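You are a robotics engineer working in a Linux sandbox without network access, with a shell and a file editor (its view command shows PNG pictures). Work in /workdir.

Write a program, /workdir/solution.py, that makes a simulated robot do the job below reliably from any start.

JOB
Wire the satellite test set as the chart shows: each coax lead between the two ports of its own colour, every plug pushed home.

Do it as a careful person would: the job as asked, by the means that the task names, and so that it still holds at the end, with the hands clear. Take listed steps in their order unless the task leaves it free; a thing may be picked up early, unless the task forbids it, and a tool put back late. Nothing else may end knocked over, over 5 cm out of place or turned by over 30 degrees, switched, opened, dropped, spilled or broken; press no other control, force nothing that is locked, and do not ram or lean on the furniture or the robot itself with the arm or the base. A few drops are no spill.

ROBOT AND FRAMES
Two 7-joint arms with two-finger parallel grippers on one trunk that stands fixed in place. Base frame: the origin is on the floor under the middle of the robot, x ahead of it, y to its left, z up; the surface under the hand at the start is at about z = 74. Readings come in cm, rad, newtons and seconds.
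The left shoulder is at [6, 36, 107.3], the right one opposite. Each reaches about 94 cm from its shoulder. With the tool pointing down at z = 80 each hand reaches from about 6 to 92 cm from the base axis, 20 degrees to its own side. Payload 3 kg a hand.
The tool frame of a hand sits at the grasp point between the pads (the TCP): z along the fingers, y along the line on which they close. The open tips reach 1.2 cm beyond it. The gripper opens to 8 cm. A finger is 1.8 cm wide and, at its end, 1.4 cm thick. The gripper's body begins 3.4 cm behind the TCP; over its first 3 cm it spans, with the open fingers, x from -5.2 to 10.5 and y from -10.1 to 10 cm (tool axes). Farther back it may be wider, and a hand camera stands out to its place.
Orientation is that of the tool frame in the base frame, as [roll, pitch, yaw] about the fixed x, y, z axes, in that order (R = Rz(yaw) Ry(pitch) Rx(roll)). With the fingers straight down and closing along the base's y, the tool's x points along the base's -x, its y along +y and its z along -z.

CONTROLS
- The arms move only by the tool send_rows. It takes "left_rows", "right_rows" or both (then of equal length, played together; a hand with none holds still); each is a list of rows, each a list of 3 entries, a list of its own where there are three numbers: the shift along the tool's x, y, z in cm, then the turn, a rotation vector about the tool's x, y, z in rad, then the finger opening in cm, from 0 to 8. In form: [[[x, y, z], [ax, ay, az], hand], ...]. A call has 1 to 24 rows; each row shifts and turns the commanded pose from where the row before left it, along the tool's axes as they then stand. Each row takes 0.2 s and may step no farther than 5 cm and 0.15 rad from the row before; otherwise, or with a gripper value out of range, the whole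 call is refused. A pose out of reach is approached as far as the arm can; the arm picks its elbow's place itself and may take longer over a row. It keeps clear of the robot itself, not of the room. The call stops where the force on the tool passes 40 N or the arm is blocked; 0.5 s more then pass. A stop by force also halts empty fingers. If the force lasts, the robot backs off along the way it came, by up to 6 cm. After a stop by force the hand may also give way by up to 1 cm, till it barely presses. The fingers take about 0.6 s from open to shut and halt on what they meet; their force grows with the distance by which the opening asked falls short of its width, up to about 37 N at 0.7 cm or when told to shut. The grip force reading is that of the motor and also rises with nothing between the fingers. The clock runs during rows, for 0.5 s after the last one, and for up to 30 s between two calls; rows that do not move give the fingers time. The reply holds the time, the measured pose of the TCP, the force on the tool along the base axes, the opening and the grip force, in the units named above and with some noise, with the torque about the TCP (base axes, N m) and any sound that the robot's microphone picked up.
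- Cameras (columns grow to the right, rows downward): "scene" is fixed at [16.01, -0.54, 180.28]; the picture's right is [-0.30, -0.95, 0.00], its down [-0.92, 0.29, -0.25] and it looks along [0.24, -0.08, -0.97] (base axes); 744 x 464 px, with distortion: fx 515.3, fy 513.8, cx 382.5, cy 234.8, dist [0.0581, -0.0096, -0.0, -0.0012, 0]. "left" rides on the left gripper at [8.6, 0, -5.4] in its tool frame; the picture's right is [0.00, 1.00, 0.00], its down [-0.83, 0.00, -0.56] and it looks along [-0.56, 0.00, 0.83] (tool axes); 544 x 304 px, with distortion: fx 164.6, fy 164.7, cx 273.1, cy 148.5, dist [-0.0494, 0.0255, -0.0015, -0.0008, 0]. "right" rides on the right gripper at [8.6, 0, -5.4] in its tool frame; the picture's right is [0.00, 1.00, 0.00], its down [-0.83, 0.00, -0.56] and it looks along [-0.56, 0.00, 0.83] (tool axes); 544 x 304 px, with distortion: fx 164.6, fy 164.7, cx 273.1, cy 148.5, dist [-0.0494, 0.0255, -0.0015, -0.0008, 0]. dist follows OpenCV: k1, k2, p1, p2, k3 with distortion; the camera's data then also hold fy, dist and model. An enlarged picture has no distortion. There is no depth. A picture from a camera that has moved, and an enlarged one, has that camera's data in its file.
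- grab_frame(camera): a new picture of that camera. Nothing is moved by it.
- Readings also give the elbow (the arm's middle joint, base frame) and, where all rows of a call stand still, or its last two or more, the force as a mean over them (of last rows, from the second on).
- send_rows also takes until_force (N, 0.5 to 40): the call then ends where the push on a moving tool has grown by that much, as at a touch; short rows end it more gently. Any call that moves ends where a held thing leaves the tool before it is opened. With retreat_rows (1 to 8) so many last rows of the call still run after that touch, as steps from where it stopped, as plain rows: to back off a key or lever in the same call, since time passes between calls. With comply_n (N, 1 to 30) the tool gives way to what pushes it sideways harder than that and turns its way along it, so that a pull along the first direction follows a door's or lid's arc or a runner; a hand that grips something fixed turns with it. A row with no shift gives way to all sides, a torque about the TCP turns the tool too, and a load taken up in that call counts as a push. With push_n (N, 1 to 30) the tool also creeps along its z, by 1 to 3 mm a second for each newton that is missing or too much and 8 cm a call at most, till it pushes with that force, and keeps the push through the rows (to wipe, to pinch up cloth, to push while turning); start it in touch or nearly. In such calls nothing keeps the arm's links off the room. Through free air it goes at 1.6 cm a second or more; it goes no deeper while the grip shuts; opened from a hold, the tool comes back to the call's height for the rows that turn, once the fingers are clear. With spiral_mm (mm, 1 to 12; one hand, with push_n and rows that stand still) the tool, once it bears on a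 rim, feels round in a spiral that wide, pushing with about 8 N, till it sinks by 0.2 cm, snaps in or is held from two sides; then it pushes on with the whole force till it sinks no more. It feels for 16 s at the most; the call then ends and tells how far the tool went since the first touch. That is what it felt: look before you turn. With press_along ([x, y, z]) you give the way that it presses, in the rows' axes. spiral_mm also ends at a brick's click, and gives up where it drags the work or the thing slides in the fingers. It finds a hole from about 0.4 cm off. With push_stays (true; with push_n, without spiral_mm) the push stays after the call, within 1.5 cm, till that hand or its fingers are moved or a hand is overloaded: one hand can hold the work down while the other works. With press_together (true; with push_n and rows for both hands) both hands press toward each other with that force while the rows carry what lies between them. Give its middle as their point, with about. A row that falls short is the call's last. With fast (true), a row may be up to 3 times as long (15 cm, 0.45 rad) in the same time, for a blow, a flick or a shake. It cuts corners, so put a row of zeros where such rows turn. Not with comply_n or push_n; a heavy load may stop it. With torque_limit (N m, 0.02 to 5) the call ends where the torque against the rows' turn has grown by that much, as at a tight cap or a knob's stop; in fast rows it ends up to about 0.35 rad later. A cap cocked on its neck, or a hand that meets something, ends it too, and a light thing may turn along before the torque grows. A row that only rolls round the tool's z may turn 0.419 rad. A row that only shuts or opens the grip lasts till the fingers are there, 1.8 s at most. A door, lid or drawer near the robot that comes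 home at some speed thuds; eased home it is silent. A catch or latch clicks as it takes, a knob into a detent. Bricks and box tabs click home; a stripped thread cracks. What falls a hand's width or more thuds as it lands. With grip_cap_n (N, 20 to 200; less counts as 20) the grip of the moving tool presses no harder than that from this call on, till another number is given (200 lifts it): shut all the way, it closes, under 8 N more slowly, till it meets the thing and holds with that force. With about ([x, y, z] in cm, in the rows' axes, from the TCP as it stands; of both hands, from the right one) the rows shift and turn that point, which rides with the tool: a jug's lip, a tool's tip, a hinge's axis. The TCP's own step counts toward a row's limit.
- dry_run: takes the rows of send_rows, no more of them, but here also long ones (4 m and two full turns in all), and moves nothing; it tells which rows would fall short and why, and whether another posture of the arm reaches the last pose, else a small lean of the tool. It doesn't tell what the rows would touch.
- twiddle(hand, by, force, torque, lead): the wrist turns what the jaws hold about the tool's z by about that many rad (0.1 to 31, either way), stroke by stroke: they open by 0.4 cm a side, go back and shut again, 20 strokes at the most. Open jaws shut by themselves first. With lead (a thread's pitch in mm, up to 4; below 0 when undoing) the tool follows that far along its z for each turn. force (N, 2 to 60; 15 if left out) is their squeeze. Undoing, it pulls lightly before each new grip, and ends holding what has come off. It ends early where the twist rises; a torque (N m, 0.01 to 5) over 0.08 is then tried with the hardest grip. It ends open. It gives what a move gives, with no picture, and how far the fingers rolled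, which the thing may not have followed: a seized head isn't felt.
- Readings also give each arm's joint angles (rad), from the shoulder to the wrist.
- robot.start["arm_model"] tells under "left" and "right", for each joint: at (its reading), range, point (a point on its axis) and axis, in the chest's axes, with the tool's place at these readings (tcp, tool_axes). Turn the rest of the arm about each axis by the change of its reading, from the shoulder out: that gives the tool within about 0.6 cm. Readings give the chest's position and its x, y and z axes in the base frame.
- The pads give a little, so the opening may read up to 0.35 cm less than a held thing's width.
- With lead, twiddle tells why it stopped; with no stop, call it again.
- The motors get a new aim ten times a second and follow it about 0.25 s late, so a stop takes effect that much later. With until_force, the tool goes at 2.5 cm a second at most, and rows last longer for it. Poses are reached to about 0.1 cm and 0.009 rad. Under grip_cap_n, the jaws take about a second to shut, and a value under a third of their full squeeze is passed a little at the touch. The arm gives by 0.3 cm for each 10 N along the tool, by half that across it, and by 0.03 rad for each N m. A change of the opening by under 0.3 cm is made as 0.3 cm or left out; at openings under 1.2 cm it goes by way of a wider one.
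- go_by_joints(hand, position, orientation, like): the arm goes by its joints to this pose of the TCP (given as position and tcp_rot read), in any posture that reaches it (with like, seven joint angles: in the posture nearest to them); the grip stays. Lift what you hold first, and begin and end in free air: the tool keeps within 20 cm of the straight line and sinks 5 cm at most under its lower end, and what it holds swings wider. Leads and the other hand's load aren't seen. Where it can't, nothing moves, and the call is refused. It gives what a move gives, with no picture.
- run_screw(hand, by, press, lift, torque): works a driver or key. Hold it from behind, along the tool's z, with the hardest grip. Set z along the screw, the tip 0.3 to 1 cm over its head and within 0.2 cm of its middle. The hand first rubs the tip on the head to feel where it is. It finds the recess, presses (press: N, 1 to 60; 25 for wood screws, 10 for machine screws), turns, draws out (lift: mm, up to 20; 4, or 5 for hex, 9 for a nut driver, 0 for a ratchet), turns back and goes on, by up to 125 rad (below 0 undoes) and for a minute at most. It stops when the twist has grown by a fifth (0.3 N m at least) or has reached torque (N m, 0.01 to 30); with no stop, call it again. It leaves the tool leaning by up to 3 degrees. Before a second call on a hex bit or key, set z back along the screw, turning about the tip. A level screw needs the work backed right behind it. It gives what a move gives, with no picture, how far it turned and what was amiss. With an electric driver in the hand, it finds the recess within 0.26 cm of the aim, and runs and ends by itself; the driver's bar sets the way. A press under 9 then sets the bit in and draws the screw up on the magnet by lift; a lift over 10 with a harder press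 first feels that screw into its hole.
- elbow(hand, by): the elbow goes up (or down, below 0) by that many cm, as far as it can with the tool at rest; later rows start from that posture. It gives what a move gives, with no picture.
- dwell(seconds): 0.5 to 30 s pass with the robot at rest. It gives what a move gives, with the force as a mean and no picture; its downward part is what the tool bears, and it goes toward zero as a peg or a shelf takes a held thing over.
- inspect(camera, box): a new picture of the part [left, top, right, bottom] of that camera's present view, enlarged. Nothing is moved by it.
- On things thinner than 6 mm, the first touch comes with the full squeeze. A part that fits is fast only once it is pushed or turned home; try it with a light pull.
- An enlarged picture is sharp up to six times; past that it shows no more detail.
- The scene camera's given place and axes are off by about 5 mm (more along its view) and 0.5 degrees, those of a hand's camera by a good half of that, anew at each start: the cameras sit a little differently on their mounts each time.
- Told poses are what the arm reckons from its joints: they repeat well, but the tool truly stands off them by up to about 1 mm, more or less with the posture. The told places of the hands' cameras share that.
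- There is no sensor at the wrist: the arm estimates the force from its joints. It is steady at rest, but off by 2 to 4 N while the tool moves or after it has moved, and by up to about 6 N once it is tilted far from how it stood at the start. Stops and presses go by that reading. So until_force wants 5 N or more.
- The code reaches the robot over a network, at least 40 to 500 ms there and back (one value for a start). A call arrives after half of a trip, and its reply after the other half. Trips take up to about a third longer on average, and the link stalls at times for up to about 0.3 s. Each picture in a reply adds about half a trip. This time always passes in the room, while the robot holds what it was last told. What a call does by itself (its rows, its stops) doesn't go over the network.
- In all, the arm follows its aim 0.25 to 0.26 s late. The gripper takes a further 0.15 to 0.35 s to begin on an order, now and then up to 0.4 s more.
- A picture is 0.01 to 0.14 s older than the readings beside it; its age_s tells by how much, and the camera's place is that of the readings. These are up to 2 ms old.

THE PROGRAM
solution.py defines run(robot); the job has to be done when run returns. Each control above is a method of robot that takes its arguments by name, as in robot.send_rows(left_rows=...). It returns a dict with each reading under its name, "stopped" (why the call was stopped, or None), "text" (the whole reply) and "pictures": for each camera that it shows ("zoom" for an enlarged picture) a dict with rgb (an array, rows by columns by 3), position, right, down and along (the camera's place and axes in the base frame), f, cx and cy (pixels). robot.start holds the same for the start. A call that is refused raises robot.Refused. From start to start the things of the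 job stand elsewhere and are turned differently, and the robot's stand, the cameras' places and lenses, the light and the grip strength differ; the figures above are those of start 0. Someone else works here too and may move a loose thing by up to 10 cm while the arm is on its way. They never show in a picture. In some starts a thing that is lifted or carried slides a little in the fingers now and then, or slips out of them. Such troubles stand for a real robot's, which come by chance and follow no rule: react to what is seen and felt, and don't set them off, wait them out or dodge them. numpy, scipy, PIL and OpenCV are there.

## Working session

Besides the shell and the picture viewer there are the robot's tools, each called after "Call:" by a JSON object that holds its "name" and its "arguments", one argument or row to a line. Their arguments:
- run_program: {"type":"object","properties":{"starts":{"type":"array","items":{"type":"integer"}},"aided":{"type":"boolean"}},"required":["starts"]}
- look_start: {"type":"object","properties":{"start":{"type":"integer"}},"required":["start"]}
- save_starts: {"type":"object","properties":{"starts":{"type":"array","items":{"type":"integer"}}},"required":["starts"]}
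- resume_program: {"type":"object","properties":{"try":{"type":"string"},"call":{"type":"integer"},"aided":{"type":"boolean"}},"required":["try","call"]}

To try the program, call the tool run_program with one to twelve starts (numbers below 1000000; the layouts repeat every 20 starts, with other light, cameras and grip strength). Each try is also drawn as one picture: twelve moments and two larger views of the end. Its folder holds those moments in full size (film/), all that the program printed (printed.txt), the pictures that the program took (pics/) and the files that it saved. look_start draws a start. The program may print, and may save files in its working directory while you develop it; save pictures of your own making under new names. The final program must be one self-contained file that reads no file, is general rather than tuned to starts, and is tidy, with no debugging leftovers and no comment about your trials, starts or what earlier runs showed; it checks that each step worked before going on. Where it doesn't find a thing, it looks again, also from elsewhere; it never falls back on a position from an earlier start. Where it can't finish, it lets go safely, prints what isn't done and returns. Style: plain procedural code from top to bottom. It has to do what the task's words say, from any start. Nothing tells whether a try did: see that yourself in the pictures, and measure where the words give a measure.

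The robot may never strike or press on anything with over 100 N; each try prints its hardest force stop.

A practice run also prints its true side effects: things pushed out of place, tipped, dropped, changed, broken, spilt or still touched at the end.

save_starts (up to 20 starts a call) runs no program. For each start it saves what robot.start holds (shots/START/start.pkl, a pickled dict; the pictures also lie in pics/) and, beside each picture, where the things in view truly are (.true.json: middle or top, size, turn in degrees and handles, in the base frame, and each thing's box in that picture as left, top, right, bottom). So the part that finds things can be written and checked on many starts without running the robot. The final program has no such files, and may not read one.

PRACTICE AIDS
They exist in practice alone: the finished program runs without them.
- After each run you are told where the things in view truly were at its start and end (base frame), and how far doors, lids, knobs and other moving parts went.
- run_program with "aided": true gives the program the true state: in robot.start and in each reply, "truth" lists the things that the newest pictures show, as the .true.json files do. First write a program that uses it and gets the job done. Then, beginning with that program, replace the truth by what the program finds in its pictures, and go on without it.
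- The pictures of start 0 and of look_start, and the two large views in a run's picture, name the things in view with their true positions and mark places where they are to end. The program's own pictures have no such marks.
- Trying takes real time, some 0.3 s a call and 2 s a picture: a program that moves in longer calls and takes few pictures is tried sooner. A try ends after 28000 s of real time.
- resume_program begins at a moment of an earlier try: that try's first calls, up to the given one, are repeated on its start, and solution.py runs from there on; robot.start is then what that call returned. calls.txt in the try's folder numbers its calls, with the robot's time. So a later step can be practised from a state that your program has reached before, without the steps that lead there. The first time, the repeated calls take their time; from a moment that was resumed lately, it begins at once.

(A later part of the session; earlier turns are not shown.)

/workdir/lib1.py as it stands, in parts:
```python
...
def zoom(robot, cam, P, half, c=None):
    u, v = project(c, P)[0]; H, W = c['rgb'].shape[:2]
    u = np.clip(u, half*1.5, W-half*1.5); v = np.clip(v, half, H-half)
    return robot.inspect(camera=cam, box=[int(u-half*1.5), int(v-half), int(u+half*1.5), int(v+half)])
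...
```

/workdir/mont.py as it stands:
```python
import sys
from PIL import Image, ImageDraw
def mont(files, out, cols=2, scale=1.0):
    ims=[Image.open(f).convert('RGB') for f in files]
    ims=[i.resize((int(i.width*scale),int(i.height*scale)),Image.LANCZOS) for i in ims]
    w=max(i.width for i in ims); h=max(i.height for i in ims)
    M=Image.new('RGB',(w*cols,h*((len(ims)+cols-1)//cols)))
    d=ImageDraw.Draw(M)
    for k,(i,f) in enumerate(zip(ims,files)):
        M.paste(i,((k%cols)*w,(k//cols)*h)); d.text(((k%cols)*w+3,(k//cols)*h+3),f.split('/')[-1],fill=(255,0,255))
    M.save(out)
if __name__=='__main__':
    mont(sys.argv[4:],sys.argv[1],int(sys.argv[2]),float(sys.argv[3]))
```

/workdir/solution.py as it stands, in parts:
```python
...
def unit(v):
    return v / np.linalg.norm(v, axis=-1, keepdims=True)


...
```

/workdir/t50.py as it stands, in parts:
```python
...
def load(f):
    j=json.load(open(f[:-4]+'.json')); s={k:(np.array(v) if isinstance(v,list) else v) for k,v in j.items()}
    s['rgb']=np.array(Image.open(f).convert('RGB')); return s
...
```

Call:
{"name": "run_program", "arguments": {
  "starts": [41,42,43,45,48,50],
  "aided": true
}}

```text
start 41: the program ran to its end; ended at 716 s after 327 calls; force stops 0; side effects: none; picture: runs/036_start41/film.png
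truly, at the start (base frame, cm): black coax lead middle [60.9, 48.7, 74.3]; black coax plug middle [61.0, 37.6, 74.7], turned 13.0 degrees; black coax plug middle [65.6, 38.6, 74.7], turned 13.0 degrees; green coax lead middle [37.8, 49.1, 74.3]; green coax plug middle [38.0, 38.0, 74.7], turned 13.0 degrees; green coax plug middle [42.7, 39.1, 74.7], turned 13.0 degrees; red coax lead middle [51.0, 50.6, 74.3]; red coax plug middle [48.4, 39.7, 74.7], turned -1.0 degrees; red coax plug middle [53.2, 39.6, 74.7], turned -1.0 degrees; yellow coax lead middle [64.9, -25.9, 74.3]; yellow coax plug middle [57.6, -17.4, 74.7], turned 28.0 degrees; yellow coax plug middle [61.9, -15.1, 74.7], turned 28.0 degrees; white coax lead middle [40.5, -24.7, 74.3]; white coax plug middle [42.6, -13.8, 74.7], turned -23.0 degrees; white coax plug middle [47.0, -15.7, 74.7], turned -23.0 degrees; wiring chart middle [84.3, 0.1, 87.3], turned -87.0 degrees
truly, at the end (base frame, cm): black coax lead middle [49.6, 0.7, 77.5]; black coax plug middle [50.4, 6.1, 76.5], turned -115.0 degrees; black coax plug middle [51.9, 9.0, 75.9], turned -137.0 degrees; green coax lead middle [37.8, 49.1, 74.3]; green coax plug middle [38.0, 38.0, 74.7], turned 13.0 degrees; green coax plug middle [42.7, 39.1, 74.7], turned 13.0 degrees; red coax lead middle [50.8, 50.6, 74.3]; red coax plug middle [48.4, 39.7, 74.7], turned -1.0 degrees; red coax plug middle [53.2, 39.7, 74.7], turned -1.0 degrees; yellow coax lead middle [64.9, -25.9, 74.3]; yellow coax plug middle [57.6, -17.4, 74.7], turned 28.0 degrees; yellow coax plug middle [61.9, -15.1, 74.7], turned 28.0 degrees; white coax lead middle [47.3, -0.2, 85.1]; white coax plug middle [43.9, 8.5, 79.5], turned -119.0 degrees; white coax plug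 middle [55.7, -2.9, 79.1], turned 88.0 degrees; wiring chart middle [84.3, 0.1, 87.3], turned -87.0 degrees
[0 0s] END mode drop
[9 14s] found black [([60.9, 36.3, 74.7], -80, 0.54), ([65.5, 37.4, 74.7], -80, 0.44)]
[18 37s] SETBACK black the lead slipped out of the left hand
[25 42s] found black [([66.7, 39.4, 74.7], -34, 0.43), ([62.8, 38.8, 74.7], -75, 0.34)]
[40 64s] found black [([62.9, 42.2, 74.7], -31, 0.39)]
[42 92s] SETBACK black the plug is no longer where it was seen
[54 99s] found black [([62.9, 42.2, 74.7], -31, 0.33)]
[56 129s] SETBACK black the plug is no longer where it was seen
[76 157s] found black [([62.8, 42.1, 74.7], -35, 0.35), ([62.5, 39.5, 74.7], -51, 0.31)]
[112 248s] found black [([63.0, 42.4, 74.7], -48, 0.31)]
[116 275s] SETBACK black the fingers came down on something
[153 333s] found black [([63.2, 42.5, 74.7], -45, 0.28)]
[157 360s] SETBACK black the fingers came down on something
[193 416s] found black [([59.8, 42.5, 74.7], -78, 0.28)]
[227 503s] SETBACK black the plug in the right hand could not be pushed home
[233 515s] END event go_by_joints thud stopped (right hand): the held thing left the tool; the commanded pose
[236 522s] SETBACK white the lead slipped out of the right hand
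[243 528s] found white [([43.1, -12.7, 74.7], 67, 0.74), ([47.5, -14.5, 74.7], 67, 0.73)]
[301 647s] found black [([51.1, 9.9, 75.9], 134, 0.52)]
[303 666s] SETBACK black the plug is no longer where it was seen
[325 701s] found black [([51.1, 9.9, 75.9], 134, 0.45)]
[327 716s] SETBACK black the plug is no longer where it was seen
[327 716s] END the plug is no longer where it was seen

start 42: the program ran to its end; ended at 689 s after 286 calls; force stops 0; side effects: sat red lead a is still touched; picture: runs/036_start42/film.png
truly, at the start (base frame, cm): black coax lead middle [57.7, 46.7, 74.5]; black coax plug middle [57.8, 35.5, 74.7], turned 10.0 degrees; black coax plug middle [62.4, 36.6, 74.7], turned 14.0 degrees; green coax lead middle [34.9, 49.2, 74.3]; green coax plug middle [34.2, 38.1, 74.7], turned 8.0 degrees; green coax plug middle [38.9, 38.8, 74.7], turned 9.0 degrees; red coax lead middle [53.2, 45.6, 74.3]; red coax plug middle [45.9, 37.1, 74.7], turned -28.0 degrees; red coax plug middle [50.1, 34.8, 74.7], turned -28.0 degrees; yellow coax lead middle [57.1, -30.2, 74.3]; yellow coax plug middle [52.2, -20.1, 74.7], turned 13.0 degrees; yellow coax plug middle [56.9, -19.0, 74.7], turned 13.0 degrees; white coax lead middle [44.0, -27.1, 74.3]; white coax plug middle [42.5, -16.1, 74.7], turned -5.0 degrees; white coax plug middle [47.3, -16.5, 74.7], turned -5.0 degrees; wiring chart middle [74.7, 6.8, 87.3], turned -96.0 degrees
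truly, at the end (base frame, cm): black coax lead middle [55.9, 13.9, 80.8]; black coax plug middle [54.7, 4.3, 79.1], turned -159.0 degrees; black coax plug middle [55.4, 21.3, 81.5], turned 180.0 degrees; green coax lead middle [34.9, 49.2, 74.3]; green coax plug middle [34.2, 38.1, 74.7], turned 8.0 degrees; green coax plug middle [38.9, 38.8, 74.7], turned 9.0 degrees; red coax lead middle [53.3, 45.5, 74.3]; red coax plug middle [45.8, 37.2, 74.7], turned -31.0 degrees; red coax plug middle [50.2, 34.8, 74.7], turned -29.0 degrees; yellow coax lead middle [57.2, -30.1, 74.3]; yellow coax plug middle [52.3, -20.0, 74.7], turned 18.0 degrees; yellow coax plug middle [56.9, -19.0, 74.7], turned 13.0 degrees; white coax lead middle [43.9, 46.3, 75.8]; white coax plug middle [45.4, 34.4, 74.7], turned 100.0 degrees; white coax plug middle [45.8, 56.8, 75.4], turned -174.0 degrees; wiring chart middle [74.7, 6.8, 87.3], turned -96.0 degrees
[0 0s] END mode lay
[9 12s] found black [([62.3, 35.5, 74.7], -78, 0.57), ([57.6, 34.4, 74.7], -82, 0.57)]
[21 48s] SETBACK black injected
[30 80s] SETBACK black injected
[46 109s] found black [([49.9, 30.8, 74.7], -108, 0.58)]
[50 129s] SETBACK black the fingers came down on something
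[58 135s] found black [([50.3, 30.8, 74.7], -104, 0.49)]
[62 150s] SETBACK black the fingers came down on something
[75 156s] found black [([50.7, 30.7, 74.7], -100, 0.35), ([46.9, 56.9, 74.7], 122, 0.29)]
[95 232s] SETBACK black the plug in the left hand could not be pushed home
[139 332s] found white [([47.0, -15.3, 74.7], 86, 0.72), ([42.3, -14.9, 74.7], 86, 0.71)]
[151 371s] SETBACK white injected
[160 394s] SETBACK white injected
[175 422s] found white [([52.3, -10.7, 74.7], 62, 0.67)]
[199 498s] SETBACK white the plug in the right hand could not be pushed home
[215 540s] SETBACK white the right hand was held up (None)
[230 580s] SETBACK white the right hand was held up (None)
[246 606s] found white [([46.5, 34.7, 74.7], 11, 0.8)]
[250 620s] SETBACK white the fingers came down on something
[259 626s] found white [([46.5, 34.6, 74.7], 10, 0.74)]
[263 646s] SETBACK white the fingers came down on something
[270 654s] found white [([46.5, 34.6, 74.7], 10, 0.68)]
[274 669s] SETBACK white the fingers came down on something
[281 675s] found white [([46.5, 34.6, 74.7], 10, 0.62)]
[285 689s] SETBACK white the fingers came down on something
[285 689s] END the fingers came down on something

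start 43: the program ran to its end; ended at 388 s after 161 calls; force stops 0; side effects: none; picture: runs/036_start43/film.png
truly, at the start (base frame, cm): black coax lead middle [69.3, 38.4, 74.3]; black coax plug middle [64.1, 28.5, 74.7], turned -15.0 degrees; black coax plug middle [68.8, 27.3, 74.7], turned -15.0 degrees; green coax lead middle [38.6, 35.1, 74.3]; green coax plug middle [38.9, 24.0, 74.7], turned 14.0 degrees; green coax plug middle [43.6, 25.2, 74.7], turned 14.0 degrees; red coax lead middle [51.9, 40.1, 74.3]; red coax plug middle [53.6, 29.1, 74.7], turned 21.0 degrees; red coax plug middle [58.0, 30.8, 74.7], turned 21.0 degrees; yellow coax lead middle [71.0, -35.6, 74.3]; yellow coax plug middle [67.9, -24.9, 74.7], turned 4.0 degrees; yellow coax plug middle [72.7, -24.6, 74.7], turned 4.0 degrees; white coax lead middle [53.3, -37.9, 74.3]; white coax plug middle [52.9, -26.8, 74.7], turned -10.0 degrees; white coax plug middle [57.6, -27.6, 74.7], turned -10.0 degrees
truly, at the end (base frame, cm): black coax lead middle [70.6, 2.4, 83.6]; black coax plug middle [65.4, 11.3, 81.5], turned 139.0 degrees; black coax plug middle [64.7, -5.7, 79.1], turned -72.0 degrees; green coax lead middle [38.6, 35.1, 74.3]; green coax plug middle [38.9, 24.0, 74.7], turned 14.0 degrees; green coax plug middle [43.6, 25.2, 74.7], turned 14.0 degrees; red coax lead middle [51.9, 40.1, 74.3]; red coax plug middle [53.6, 29.1, 74.7], turned 21.0 degrees; red coax plug middle [58.0, 30.8, 74.7], turned 21.0 degrees; yellow coax lead middle [71.1, -35.6, 74.3]; yellow coax plug middle [67.9, -24.9, 74.7], turned 4.0 degrees; yellow coax plug middle [72.7, -24.6, 74.7], turned 4.0 degrees; white coax lead middle [52.2, -10.4, 83.3]; white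 coax plug middle [48.9, -1.5, 79.5], turned -102.0 degrees; white coax plug middle [60.7, -12.9, 79.1], turned 83.0 degrees
[0 0s] END mode drop
[9 13s] found black [([68.2, 26.1, 74.7], -108, 0.5), ([63.5, 27.4, 74.7], -105, 0.34)]
[18 42s] SETBACK black the lead slipped out of the left hand
[25 48s] found black [([62.0, 28.1, 74.7], -153, 0.52)]
[32 71s] SETBACK black the left hand cannot reach [ 61.8  29.4 125. ]
[33 73s] SETBACK black the left hand cannot reach [ 61.8  29.4 125. ]
[40 82s] found black [([68.3, 28.5, 74.7], -160, 0.44), ([64.0, 29.1, 74.7], -136, 0.44)]
[82 195s] found white [([53.3, -25.5, 74.7], 81, 0.71), ([58.1, -26.3, 74.7], 81, 0.65)]
[91 222s] SETBACK white the lead slipped out of the right hand
[98 228s] found white [([53.1, -24.8, 74.7], 127, 0.75), ([55.6, -25.8, 74.7], 143, 0.72)]
[108 256s] found white [([55.6, -25.7, 74.7], 142, 0.72), ([55.8, -28.8, 74.7], 109, 0.69)]
[118 281s] found white [([55.6, -28.9, 74.7], 116, 0.69), ([59.9, -28.4, 74.7], 137, 0.57)]

start 45: the program ran to its end; ended at 355 s after 157 calls; force stops 0; side effects: none; picture: runs/036_start45/film.png
truly, at the start (base frame, cm): black coax lead middle [70.5, 39.4, 74.3]; black coax plug middle [66.1, 29.1, 74.7], turned -10.0 degrees; black coax plug middle [70.9, 28.2, 74.7], turned -10.0 degrees; green coax lead middle [44.5, 43.3, 74.3]; green coax plug middle [43.4, 32.2, 74.7], turned 7.0 degrees; green coax plug middle [48.1, 32.7, 74.7], turned 7.0 degrees; red coax lead middle [62.0, 40.3, 74.3]; red coax plug middle [55.8, 31.0, 74.7], turned -22.0 degrees; red coax plug middle [60.2, 29.3, 74.7], turned -22.0 degrees; yellow coax lead middle [63.8, -33.5, 74.3]; yellow coax plug middle [67.4, -22.9, 74.7], turned -31.0 degrees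; yellow coax plug middle [71.5, -25.4, 74.7], turned -31.0 degrees; white coax lead middle [49.7, -31.3, 74.3]; white coax plug middle [49.1, -20.2, 74.7], turned -10.0 degrees; white coax plug middle [53.9, -21.0, 74.7], turned -10.0 degrees; wiring chart middle [87.4, 10.0, 87.3], turned -95.0 degrees
truly, at the end (base frame, cm): black coax lead middle [60.7, 7.2, 86.5]; black coax plug middle [64.7, -0.6, 79.1], turned -48.0 degrees; black coax plug middle [65.4, 16.3, 81.5], turned 138.0 degrees; green coax lead middle [44.5, 43.3, 74.3]; green coax plug middle [43.4, 32.2, 74.7], turned 7.0 degrees; green coax plug middle [48.1, 32.7, 74.7], turned 7.0 degrees; red coax lead middle [62.0, 40.2, 74.3]; red coax plug middle [55.8, 31.0, 74.7], turned -21.0 degrees; red coax plug middle [60.2, 29.3, 74.7], turned -21.0 degrees; yellow coax lead middle [64.8, -34.0, 74.3]; yellow coax plug middle [67.4, -23.0, 74.7], turned -26.0 degrees; yellow coax plug middle [71.5, -25.4, 74.7], turned -31.0 degrees; white coax lead middle [52.5, -4.9, 83.8]; white coax plug middle [60.7, -7.9, 79.1], turned -98.0 degrees; white coax plug middle [48.9, 3.5, 79.5], turned 98.0 degrees
[0 0s] END mode drop
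[9 13s] found black [([65.8, 27.8, 74.7], -103, 0.58), ([70.5, 27.0, 74.7], -103, 0.55)]
[18 37s] SETBACK black the lead slipped out of the left hand
[25 42s] found black [([71.7, 26.5, 74.7], -54, 0.49), ([65.6, 26.9, 74.7], -47, 0.46)]
[67 139s] found white [([49.2, -19.0, 74.7], 80, 0.71), ([53.9, -19.8, 74.7], 81, 0.71)]
[77 171s] SETBACK white the lead slipped out of the right hand
[84 176s] found white [([47.9, -19.9, 74.7], 126, 0.69), ([51.9, -21.3, 74.7], 85, 0.67)]
[94 204s] found white [([52.0, -21.6, 74.7], 108, 0.71), ([51.0, -23.9, 74.7], 129, 0.62)]
[104 228s] found white [([54.1, -26.0, 74.7], 85, 0.67), ([51.5, -23.9, 74.7], 107, 0.65)]
[114 253s] found white [([53.8, -30.6, 74.7], 78, 0.64), ([51.0, -25.9, 74.7], 99, 0.64)]

start 48: the program ran to its end; ended at 474 s after 203 calls; force stops 0; side effects: none; picture: runs/036_start48/film.png
truly, at the start (base frame, cm): black coax lead middle [70.7, 41.0, 74.3]; black coax plug middle [66.4, 30.7, 74.7], turned -11.0 degrees; black coax plug middle [71.1, 29.8, 74.7], turned -11.0 degrees; green coax lead middle [34.3, 39.0, 74.3]; green coax plug middle [36.1, 28.0, 74.7], turned 22.0 degrees; green coax plug middle [40.6, 29.8, 74.7], turned 22.0 degrees; red coax lead middle [52.6, 43.0, 74.3]; red coax plug middle [52.5, 31.9, 74.7], turned 12.0 degrees; red coax plug middle [57.2, 32.8, 74.7], turned 12.0 degrees; yellow coax lead middle [59.3, -35.8, 74.3]; yellow coax plug middle [57.7, -24.8, 74.7], turned -4.0 degrees; yellow coax plug middle [62.5, -25.2, 74.7], turned -4.0 degrees; white coax lead middle [43.1, -36.4, 74.3]; white coax plug middle [45.6, -25.5, 74.7], turned -25.0 degrees; white coax plug middle [50.0, -27.6, 74.7], turned -25.0 degrees; wiring chart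 middle [80.4, -3.9, 87.3], turned -101.0 degrees
truly, at the end (base frame, cm): black coax lead middle [64.8, 7.9, 81.9]; black coax plug middle [60.4, 16.3, 81.5], turned 134.0 degrees; black coax plug middle [59.7, -0.7, 79.1], turned -25.0 degrees; green coax lead middle [34.3, 39.0, 74.3]; green coax plug middle [36.1, 28.0, 74.7], turned 22.0 degrees; green coax plug middle [40.6, 29.8, 74.7], turned 22.0 degrees; red coax lead middle [52.6, 43.0, 74.3]; red coax plug middle [52.5, 31.9, 74.7], turned 12.0 degrees; red coax plug middle [57.2, 32.8, 74.7], turned 12.0 degrees; yellow coax lead middle [59.3, -35.8, 74.3]; yellow coax plug middle [57.7, -24.8, 74.7], turned -4.0 degrees; yellow coax plug middle [62.5, -25.2, 74.7], turned -4.0 degrees; white coax lead middle [47.2, -4.8, 82.2]; white coax plug middle [55.7, -7.9, 79.1], turned -92.0 degrees; white coax plug middle [43.9, 3.4, 79.5], turned 102.0 degrees
[0 0s] END mode drop
[9 14s] found black [([70.5, 28.6, 74.7], -104, 0.47), ([65.8, 29.5, 74.7], -104, 0.45)]
[18 42s] SETBACK black the lead slipped out of the left hand
[25 49s] found black [([70.8, 30.4, 74.7], -171, 0.42), ([64.9, 29.7, 74.7], -152, 0.41)]
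[67 148s] found white [([46.0, -24.5, 74.7], 65, 0.75), ([50.3, -26.5, 74.7], 65, 0.7)]
[77 181s] SETBACK white the lead slipped out of the right hand
[85 187s] found white [([47.2, -25.6, 74.7], 74, 0.69), ([44.5, -24.4, 74.7], 107, 0.63)]
[96 220s] found white [([47.4, -26.6, 74.7], 95, 0.69), ([45.9, -28.8, 74.7], 114, 0.64)]
[106 247s] found white [([45.8, -29.2, 74.7], 100, 0.67), ([48.1, -31.4, 74.7], 74, 0.66)]
[116 272s] found white [([45.0, -31.2, 74.7], 89, 0.74), ([47.1, -35.9, 74.7], 65, 0.68)]
[122 294s] SETBACK white its plugs could not be parted
[130 302s] found white [([44.5, -36.0, 74.7], 106, 0.63), ([46.7, -36.6, 74.7], 84, 0.46)]
[140 326s] found white [([47.0, -37.2, 74.7], 109, 0.74), ([46.3, -40.7, 74.7], 128, 0.59)]
[150 348s] found white [([49.7, -41.3, 74.7], 74, 0.68), ([46.7, -40.6, 74.7], 111, 0.48)]
[160 373s] found white [([43.4, -41.2, 74.7], 115, 0.72), ([47.7, -43.7, 74.7], 58, 0.68)]

start 50: the program ran to its end; ended at 445 s after 193 calls; force stops 0; side effects: none; picture: runs/036_start50/film.png
truly, at the start (base frame, cm): black coax lead middle [69.0, 28.0, 74.3]; black coax plug middle [66.4, 17.2, 74.7], turned -1.0 degrees; black coax plug middle [71.2, 17.1, 74.7], turned -1.0 degrees; green coax lead middle [33.6, 40.9, 74.3]; green coax plug middle [36.0, 30.0, 74.7], turned 25.0 degrees; green coax plug middle [40.4, 32.0, 74.7], turned 25.0 degrees; red coax lead middle [55.0, 35.3, 74.3]; red coax plug middle [48.3, 26.4, 74.7], turned -24.0 degrees; red coax plug middle [52.7, 24.4, 74.7], turned -24.0 degrees; yellow coax lead middle [51.8, -36.9, 74.4]; yellow coax plug middle [55.5, -26.5, 74.7], turned -29.0 degrees; yellow coax plug middle [57.9, -27.9, 74.7], turned -23.0 degrees; white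 coax lead middle [45.4, -38.7, 74.4]; white coax plug middle [41.0, -28.4, 74.7], turned 11.0 degrees; white coax plug middle [45.9, -27.5, 74.7], turned 9.0 degrees; wiring chart middle [75.8, -9.2, 87.3], turned -99.0 degrees
truly, at the end (base frame, cm): black coax lead middle [55.0, 3.2, 80.9]; black coax plug middle [55.4, 11.3, 81.5], turned -10.0 degrees; black coax plug middle [54.7, -5.7, 79.1], turned -12.0 degrees; green coax lead middle [33.6, 40.9, 74.3]; green coax plug middle [36.0, 30.0, 74.7], turned 25.0 degrees; green coax plug middle [40.4, 32.0, 74.7], turned 25.0 degrees; red coax lead middle [55.1, 35.2, 74.3]; red coax plug middle [48.3, 26.3, 74.7], turned -31.0 degrees; red coax plug middle [52.7, 24.4, 74.7], turned -24.0 degrees; yellow coax lead middle [48.0, -30.9, 74.4]; yellow coax plug middle [57.2, -26.4, 74.7], turned 125.0 degrees; yellow coax plug middle [58.7, -28.2, 74.8], turned 115.0 degrees; white coax lead middle [49.1, -2.8, 82.2]; white coax plug middle [50.7, -12.9, 79.1], turned -102.0 degrees; white coax plug middle [38.9, -1.5, 79.5], turned 36.0 degrees
[0 0s] END mode lay
[9 12s] found black [([71.0, 15.8, 74.7], -95, 0.45), ([66.2, 15.9, 74.7], -95, 0.43)]
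[21 50s] SETBACK black injected
[30 79s] SETBACK black injected
[45 108s] found black [([47.7, 20.1, 74.7], -78, 0.46)]
[97 223s] found white [([40.6, -27.3, 74.7], 101, 0.75), ([45.5, -26.4, 74.7], 99, 0.74)]
[110 264s] SETBACK white injected
[119 289s] SETBACK white injected
[134 318s] found white [([48.5, -22.3, 74.7], 87, 0.7)]
```

```bash
cd /workdir; cp final_v1.py solution.py; grep -E "plan pick|SETBACK|lying|picked|send_rows" runs/036_start41/log.txt | cut -c1-150 | head -36; python - <<'E'
from t50 import *
sel=[]
for d in ('036_start41','036_start42'):
  for f in sorted(glob.glob(f'runs/{d}/pics/*zoom.png')):
    j=json.load(open(f[:-4]+'.json')); shot={k:(np.array(v) if isinstance(v,list) else v) for k,v in j.items()}
    ray=unit(shot['along']+(272-shot['cx'])/shot['f']*shot['right']+(152-shot['cy'])/shot['f']*shot['down'])
    if ray[2]<-0.7 and shot['position'][2]<98 and j['f']<700: sel.append(f)
print([f[9:] for f in sel])
from mont import mont
mont([f for f in sel if 'start41' in f][:10]+[f for f in sel if 'start42' in f][-2:],'/tmp/m41.png',4,0.6)
E
```

```text
[9 14s] plan pick left [60.9  36.34 74.69] -50.0 lean -80 at [60.54 38.31 75.54] width 2.8
[11 26s] lying [61.26 36.4  74.69] -76
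[15 32s] picked black [('left', 1.3)]
[18 36s]     send_rows left NoneNone heard thud F [1.1, -0.8, 4.2]
[18 37s] SETBACK black the lead slipped out of the left hand
[25 42s] plan pick left [66.73 39.38 74.69] shove lean 146 at [68.98 37.88 75.45] width 0
[27 53s] lying [66.95 39.24 74.69] -37
[40 64s] plan pick left [62.86 42.2  74.69] -50.0 lean -31 at [61.15 43.23 75.54] width 2.8
[42 92s] SETBACK black the plug is no longer where it was seen
[54 99s] plan pick left [62.87 42.18 74.69] shove lean 149 at [65.18 40.78 75.45] width 0
[56 129s] SETBACK black the plug is no longer where it was seen
[76 157s] plan pick left [62.55 39.47 74.69] shove lean 129 at [63.53 36.8  75.45] width 0
[78 178s] lying [62.89 39.46 74.69] -54
[112 248s] plan pick left [63.01 42.4  74.69] -50.0 lean -60 at [61.75 43.94 75.54] width 3.1999999999999997
[114 271s] lying [63.12 42.53 74.69] -47
[116 274s]     send_rows left stopped in row 4far along as the tool got heard None F [-0.6, 0.4, 3.3]
[116 275s] SETBACK black the fingers came down on something
[119 277s]     TIGHT send_rows left link 10 0.1 gap 50.9 room 0.78 [-1.02  0.3   0.63  2.25  1.03  0.84  0.9 ]
[153 333s] plan pick left [63.16 42.5  74.69] 0 lean 135 at [62.29 43.36 75.45] width 2.8
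[155 356s] lying [63.34 42.41 74.69] -46
[157 359s]     send_rows left stopped in row 5far along as the tool got heard None F [-0.1, -3.0, 3.9]
[157 360s] SETBACK black the fingers came down on something
[193 416s] plan pick left [59.83 42.51 74.69] -50.0 lean -54 at [59.23 44.39 75.54] width 3.5999999999999996
[195 435s] lying [59.99 42.53 74.69] -78
[199 440s]     WIDTH left 1.37 -> 1.3 in send_rows None
[199 442s] picked black [('left', 1.3)]
[227 503s] SETBACK black the plug in the right hand could not be pushed home
[236 522s] SETBACK white the lead slipped out of the right hand
[243 528s] plan pick right [ 47.49 -14.55  74.69] -50.0 lean 79 at [ 46.81 -16.42  75.54] width 3.1999999999999997
[245 539s] lying [ 47.42 -14.51  74.69] 67
[249 544s] picked white [('right', 1.3)]
[301 647s] plan pick right [51.08  9.88 75.89] 0 lean -46 at [51.92  9.   76.65] width 2.8
[303 666s] SETBACK black the plug is no longer where it was seen
[325 701s] plan pick left [51.06  9.89 75.89] shove lean 134 at [50.04 12.23 76.84] width 0
[327 716s] SETBACK black the plug is no longer where it was seen
['start41/pics/014_zoom.png', 'start41/pics/034_zoom.png', 'start41/pics/056_zoom.png', 'start41/pics/075_zoom.png', 'start41/pics/102_zoom.png', 'start41/pics/145_zoom.png', 'start41/pics/191_zoom.png', 'start41/pics/234_zoom.png', 'start41/pics/288_zoom.png', 'start41/pics/350_zoom.png', 'start41/pics/375_zoom.png', 'start42/pics/014_zoom.png', 'start42/pics/063_zoom.png', 'start42/pics/077_zoom.png', 'start42/pics/099_zoom.png', 'start42/pics/174_zoom.png', 'start42/pics/214_zoom.png', 'start42/pics/291_zoom.png', 'start42/pics/305_zoom.png', 'start42/pics/316_zoom.png', 'start42/pics/328_zoom.png']
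```

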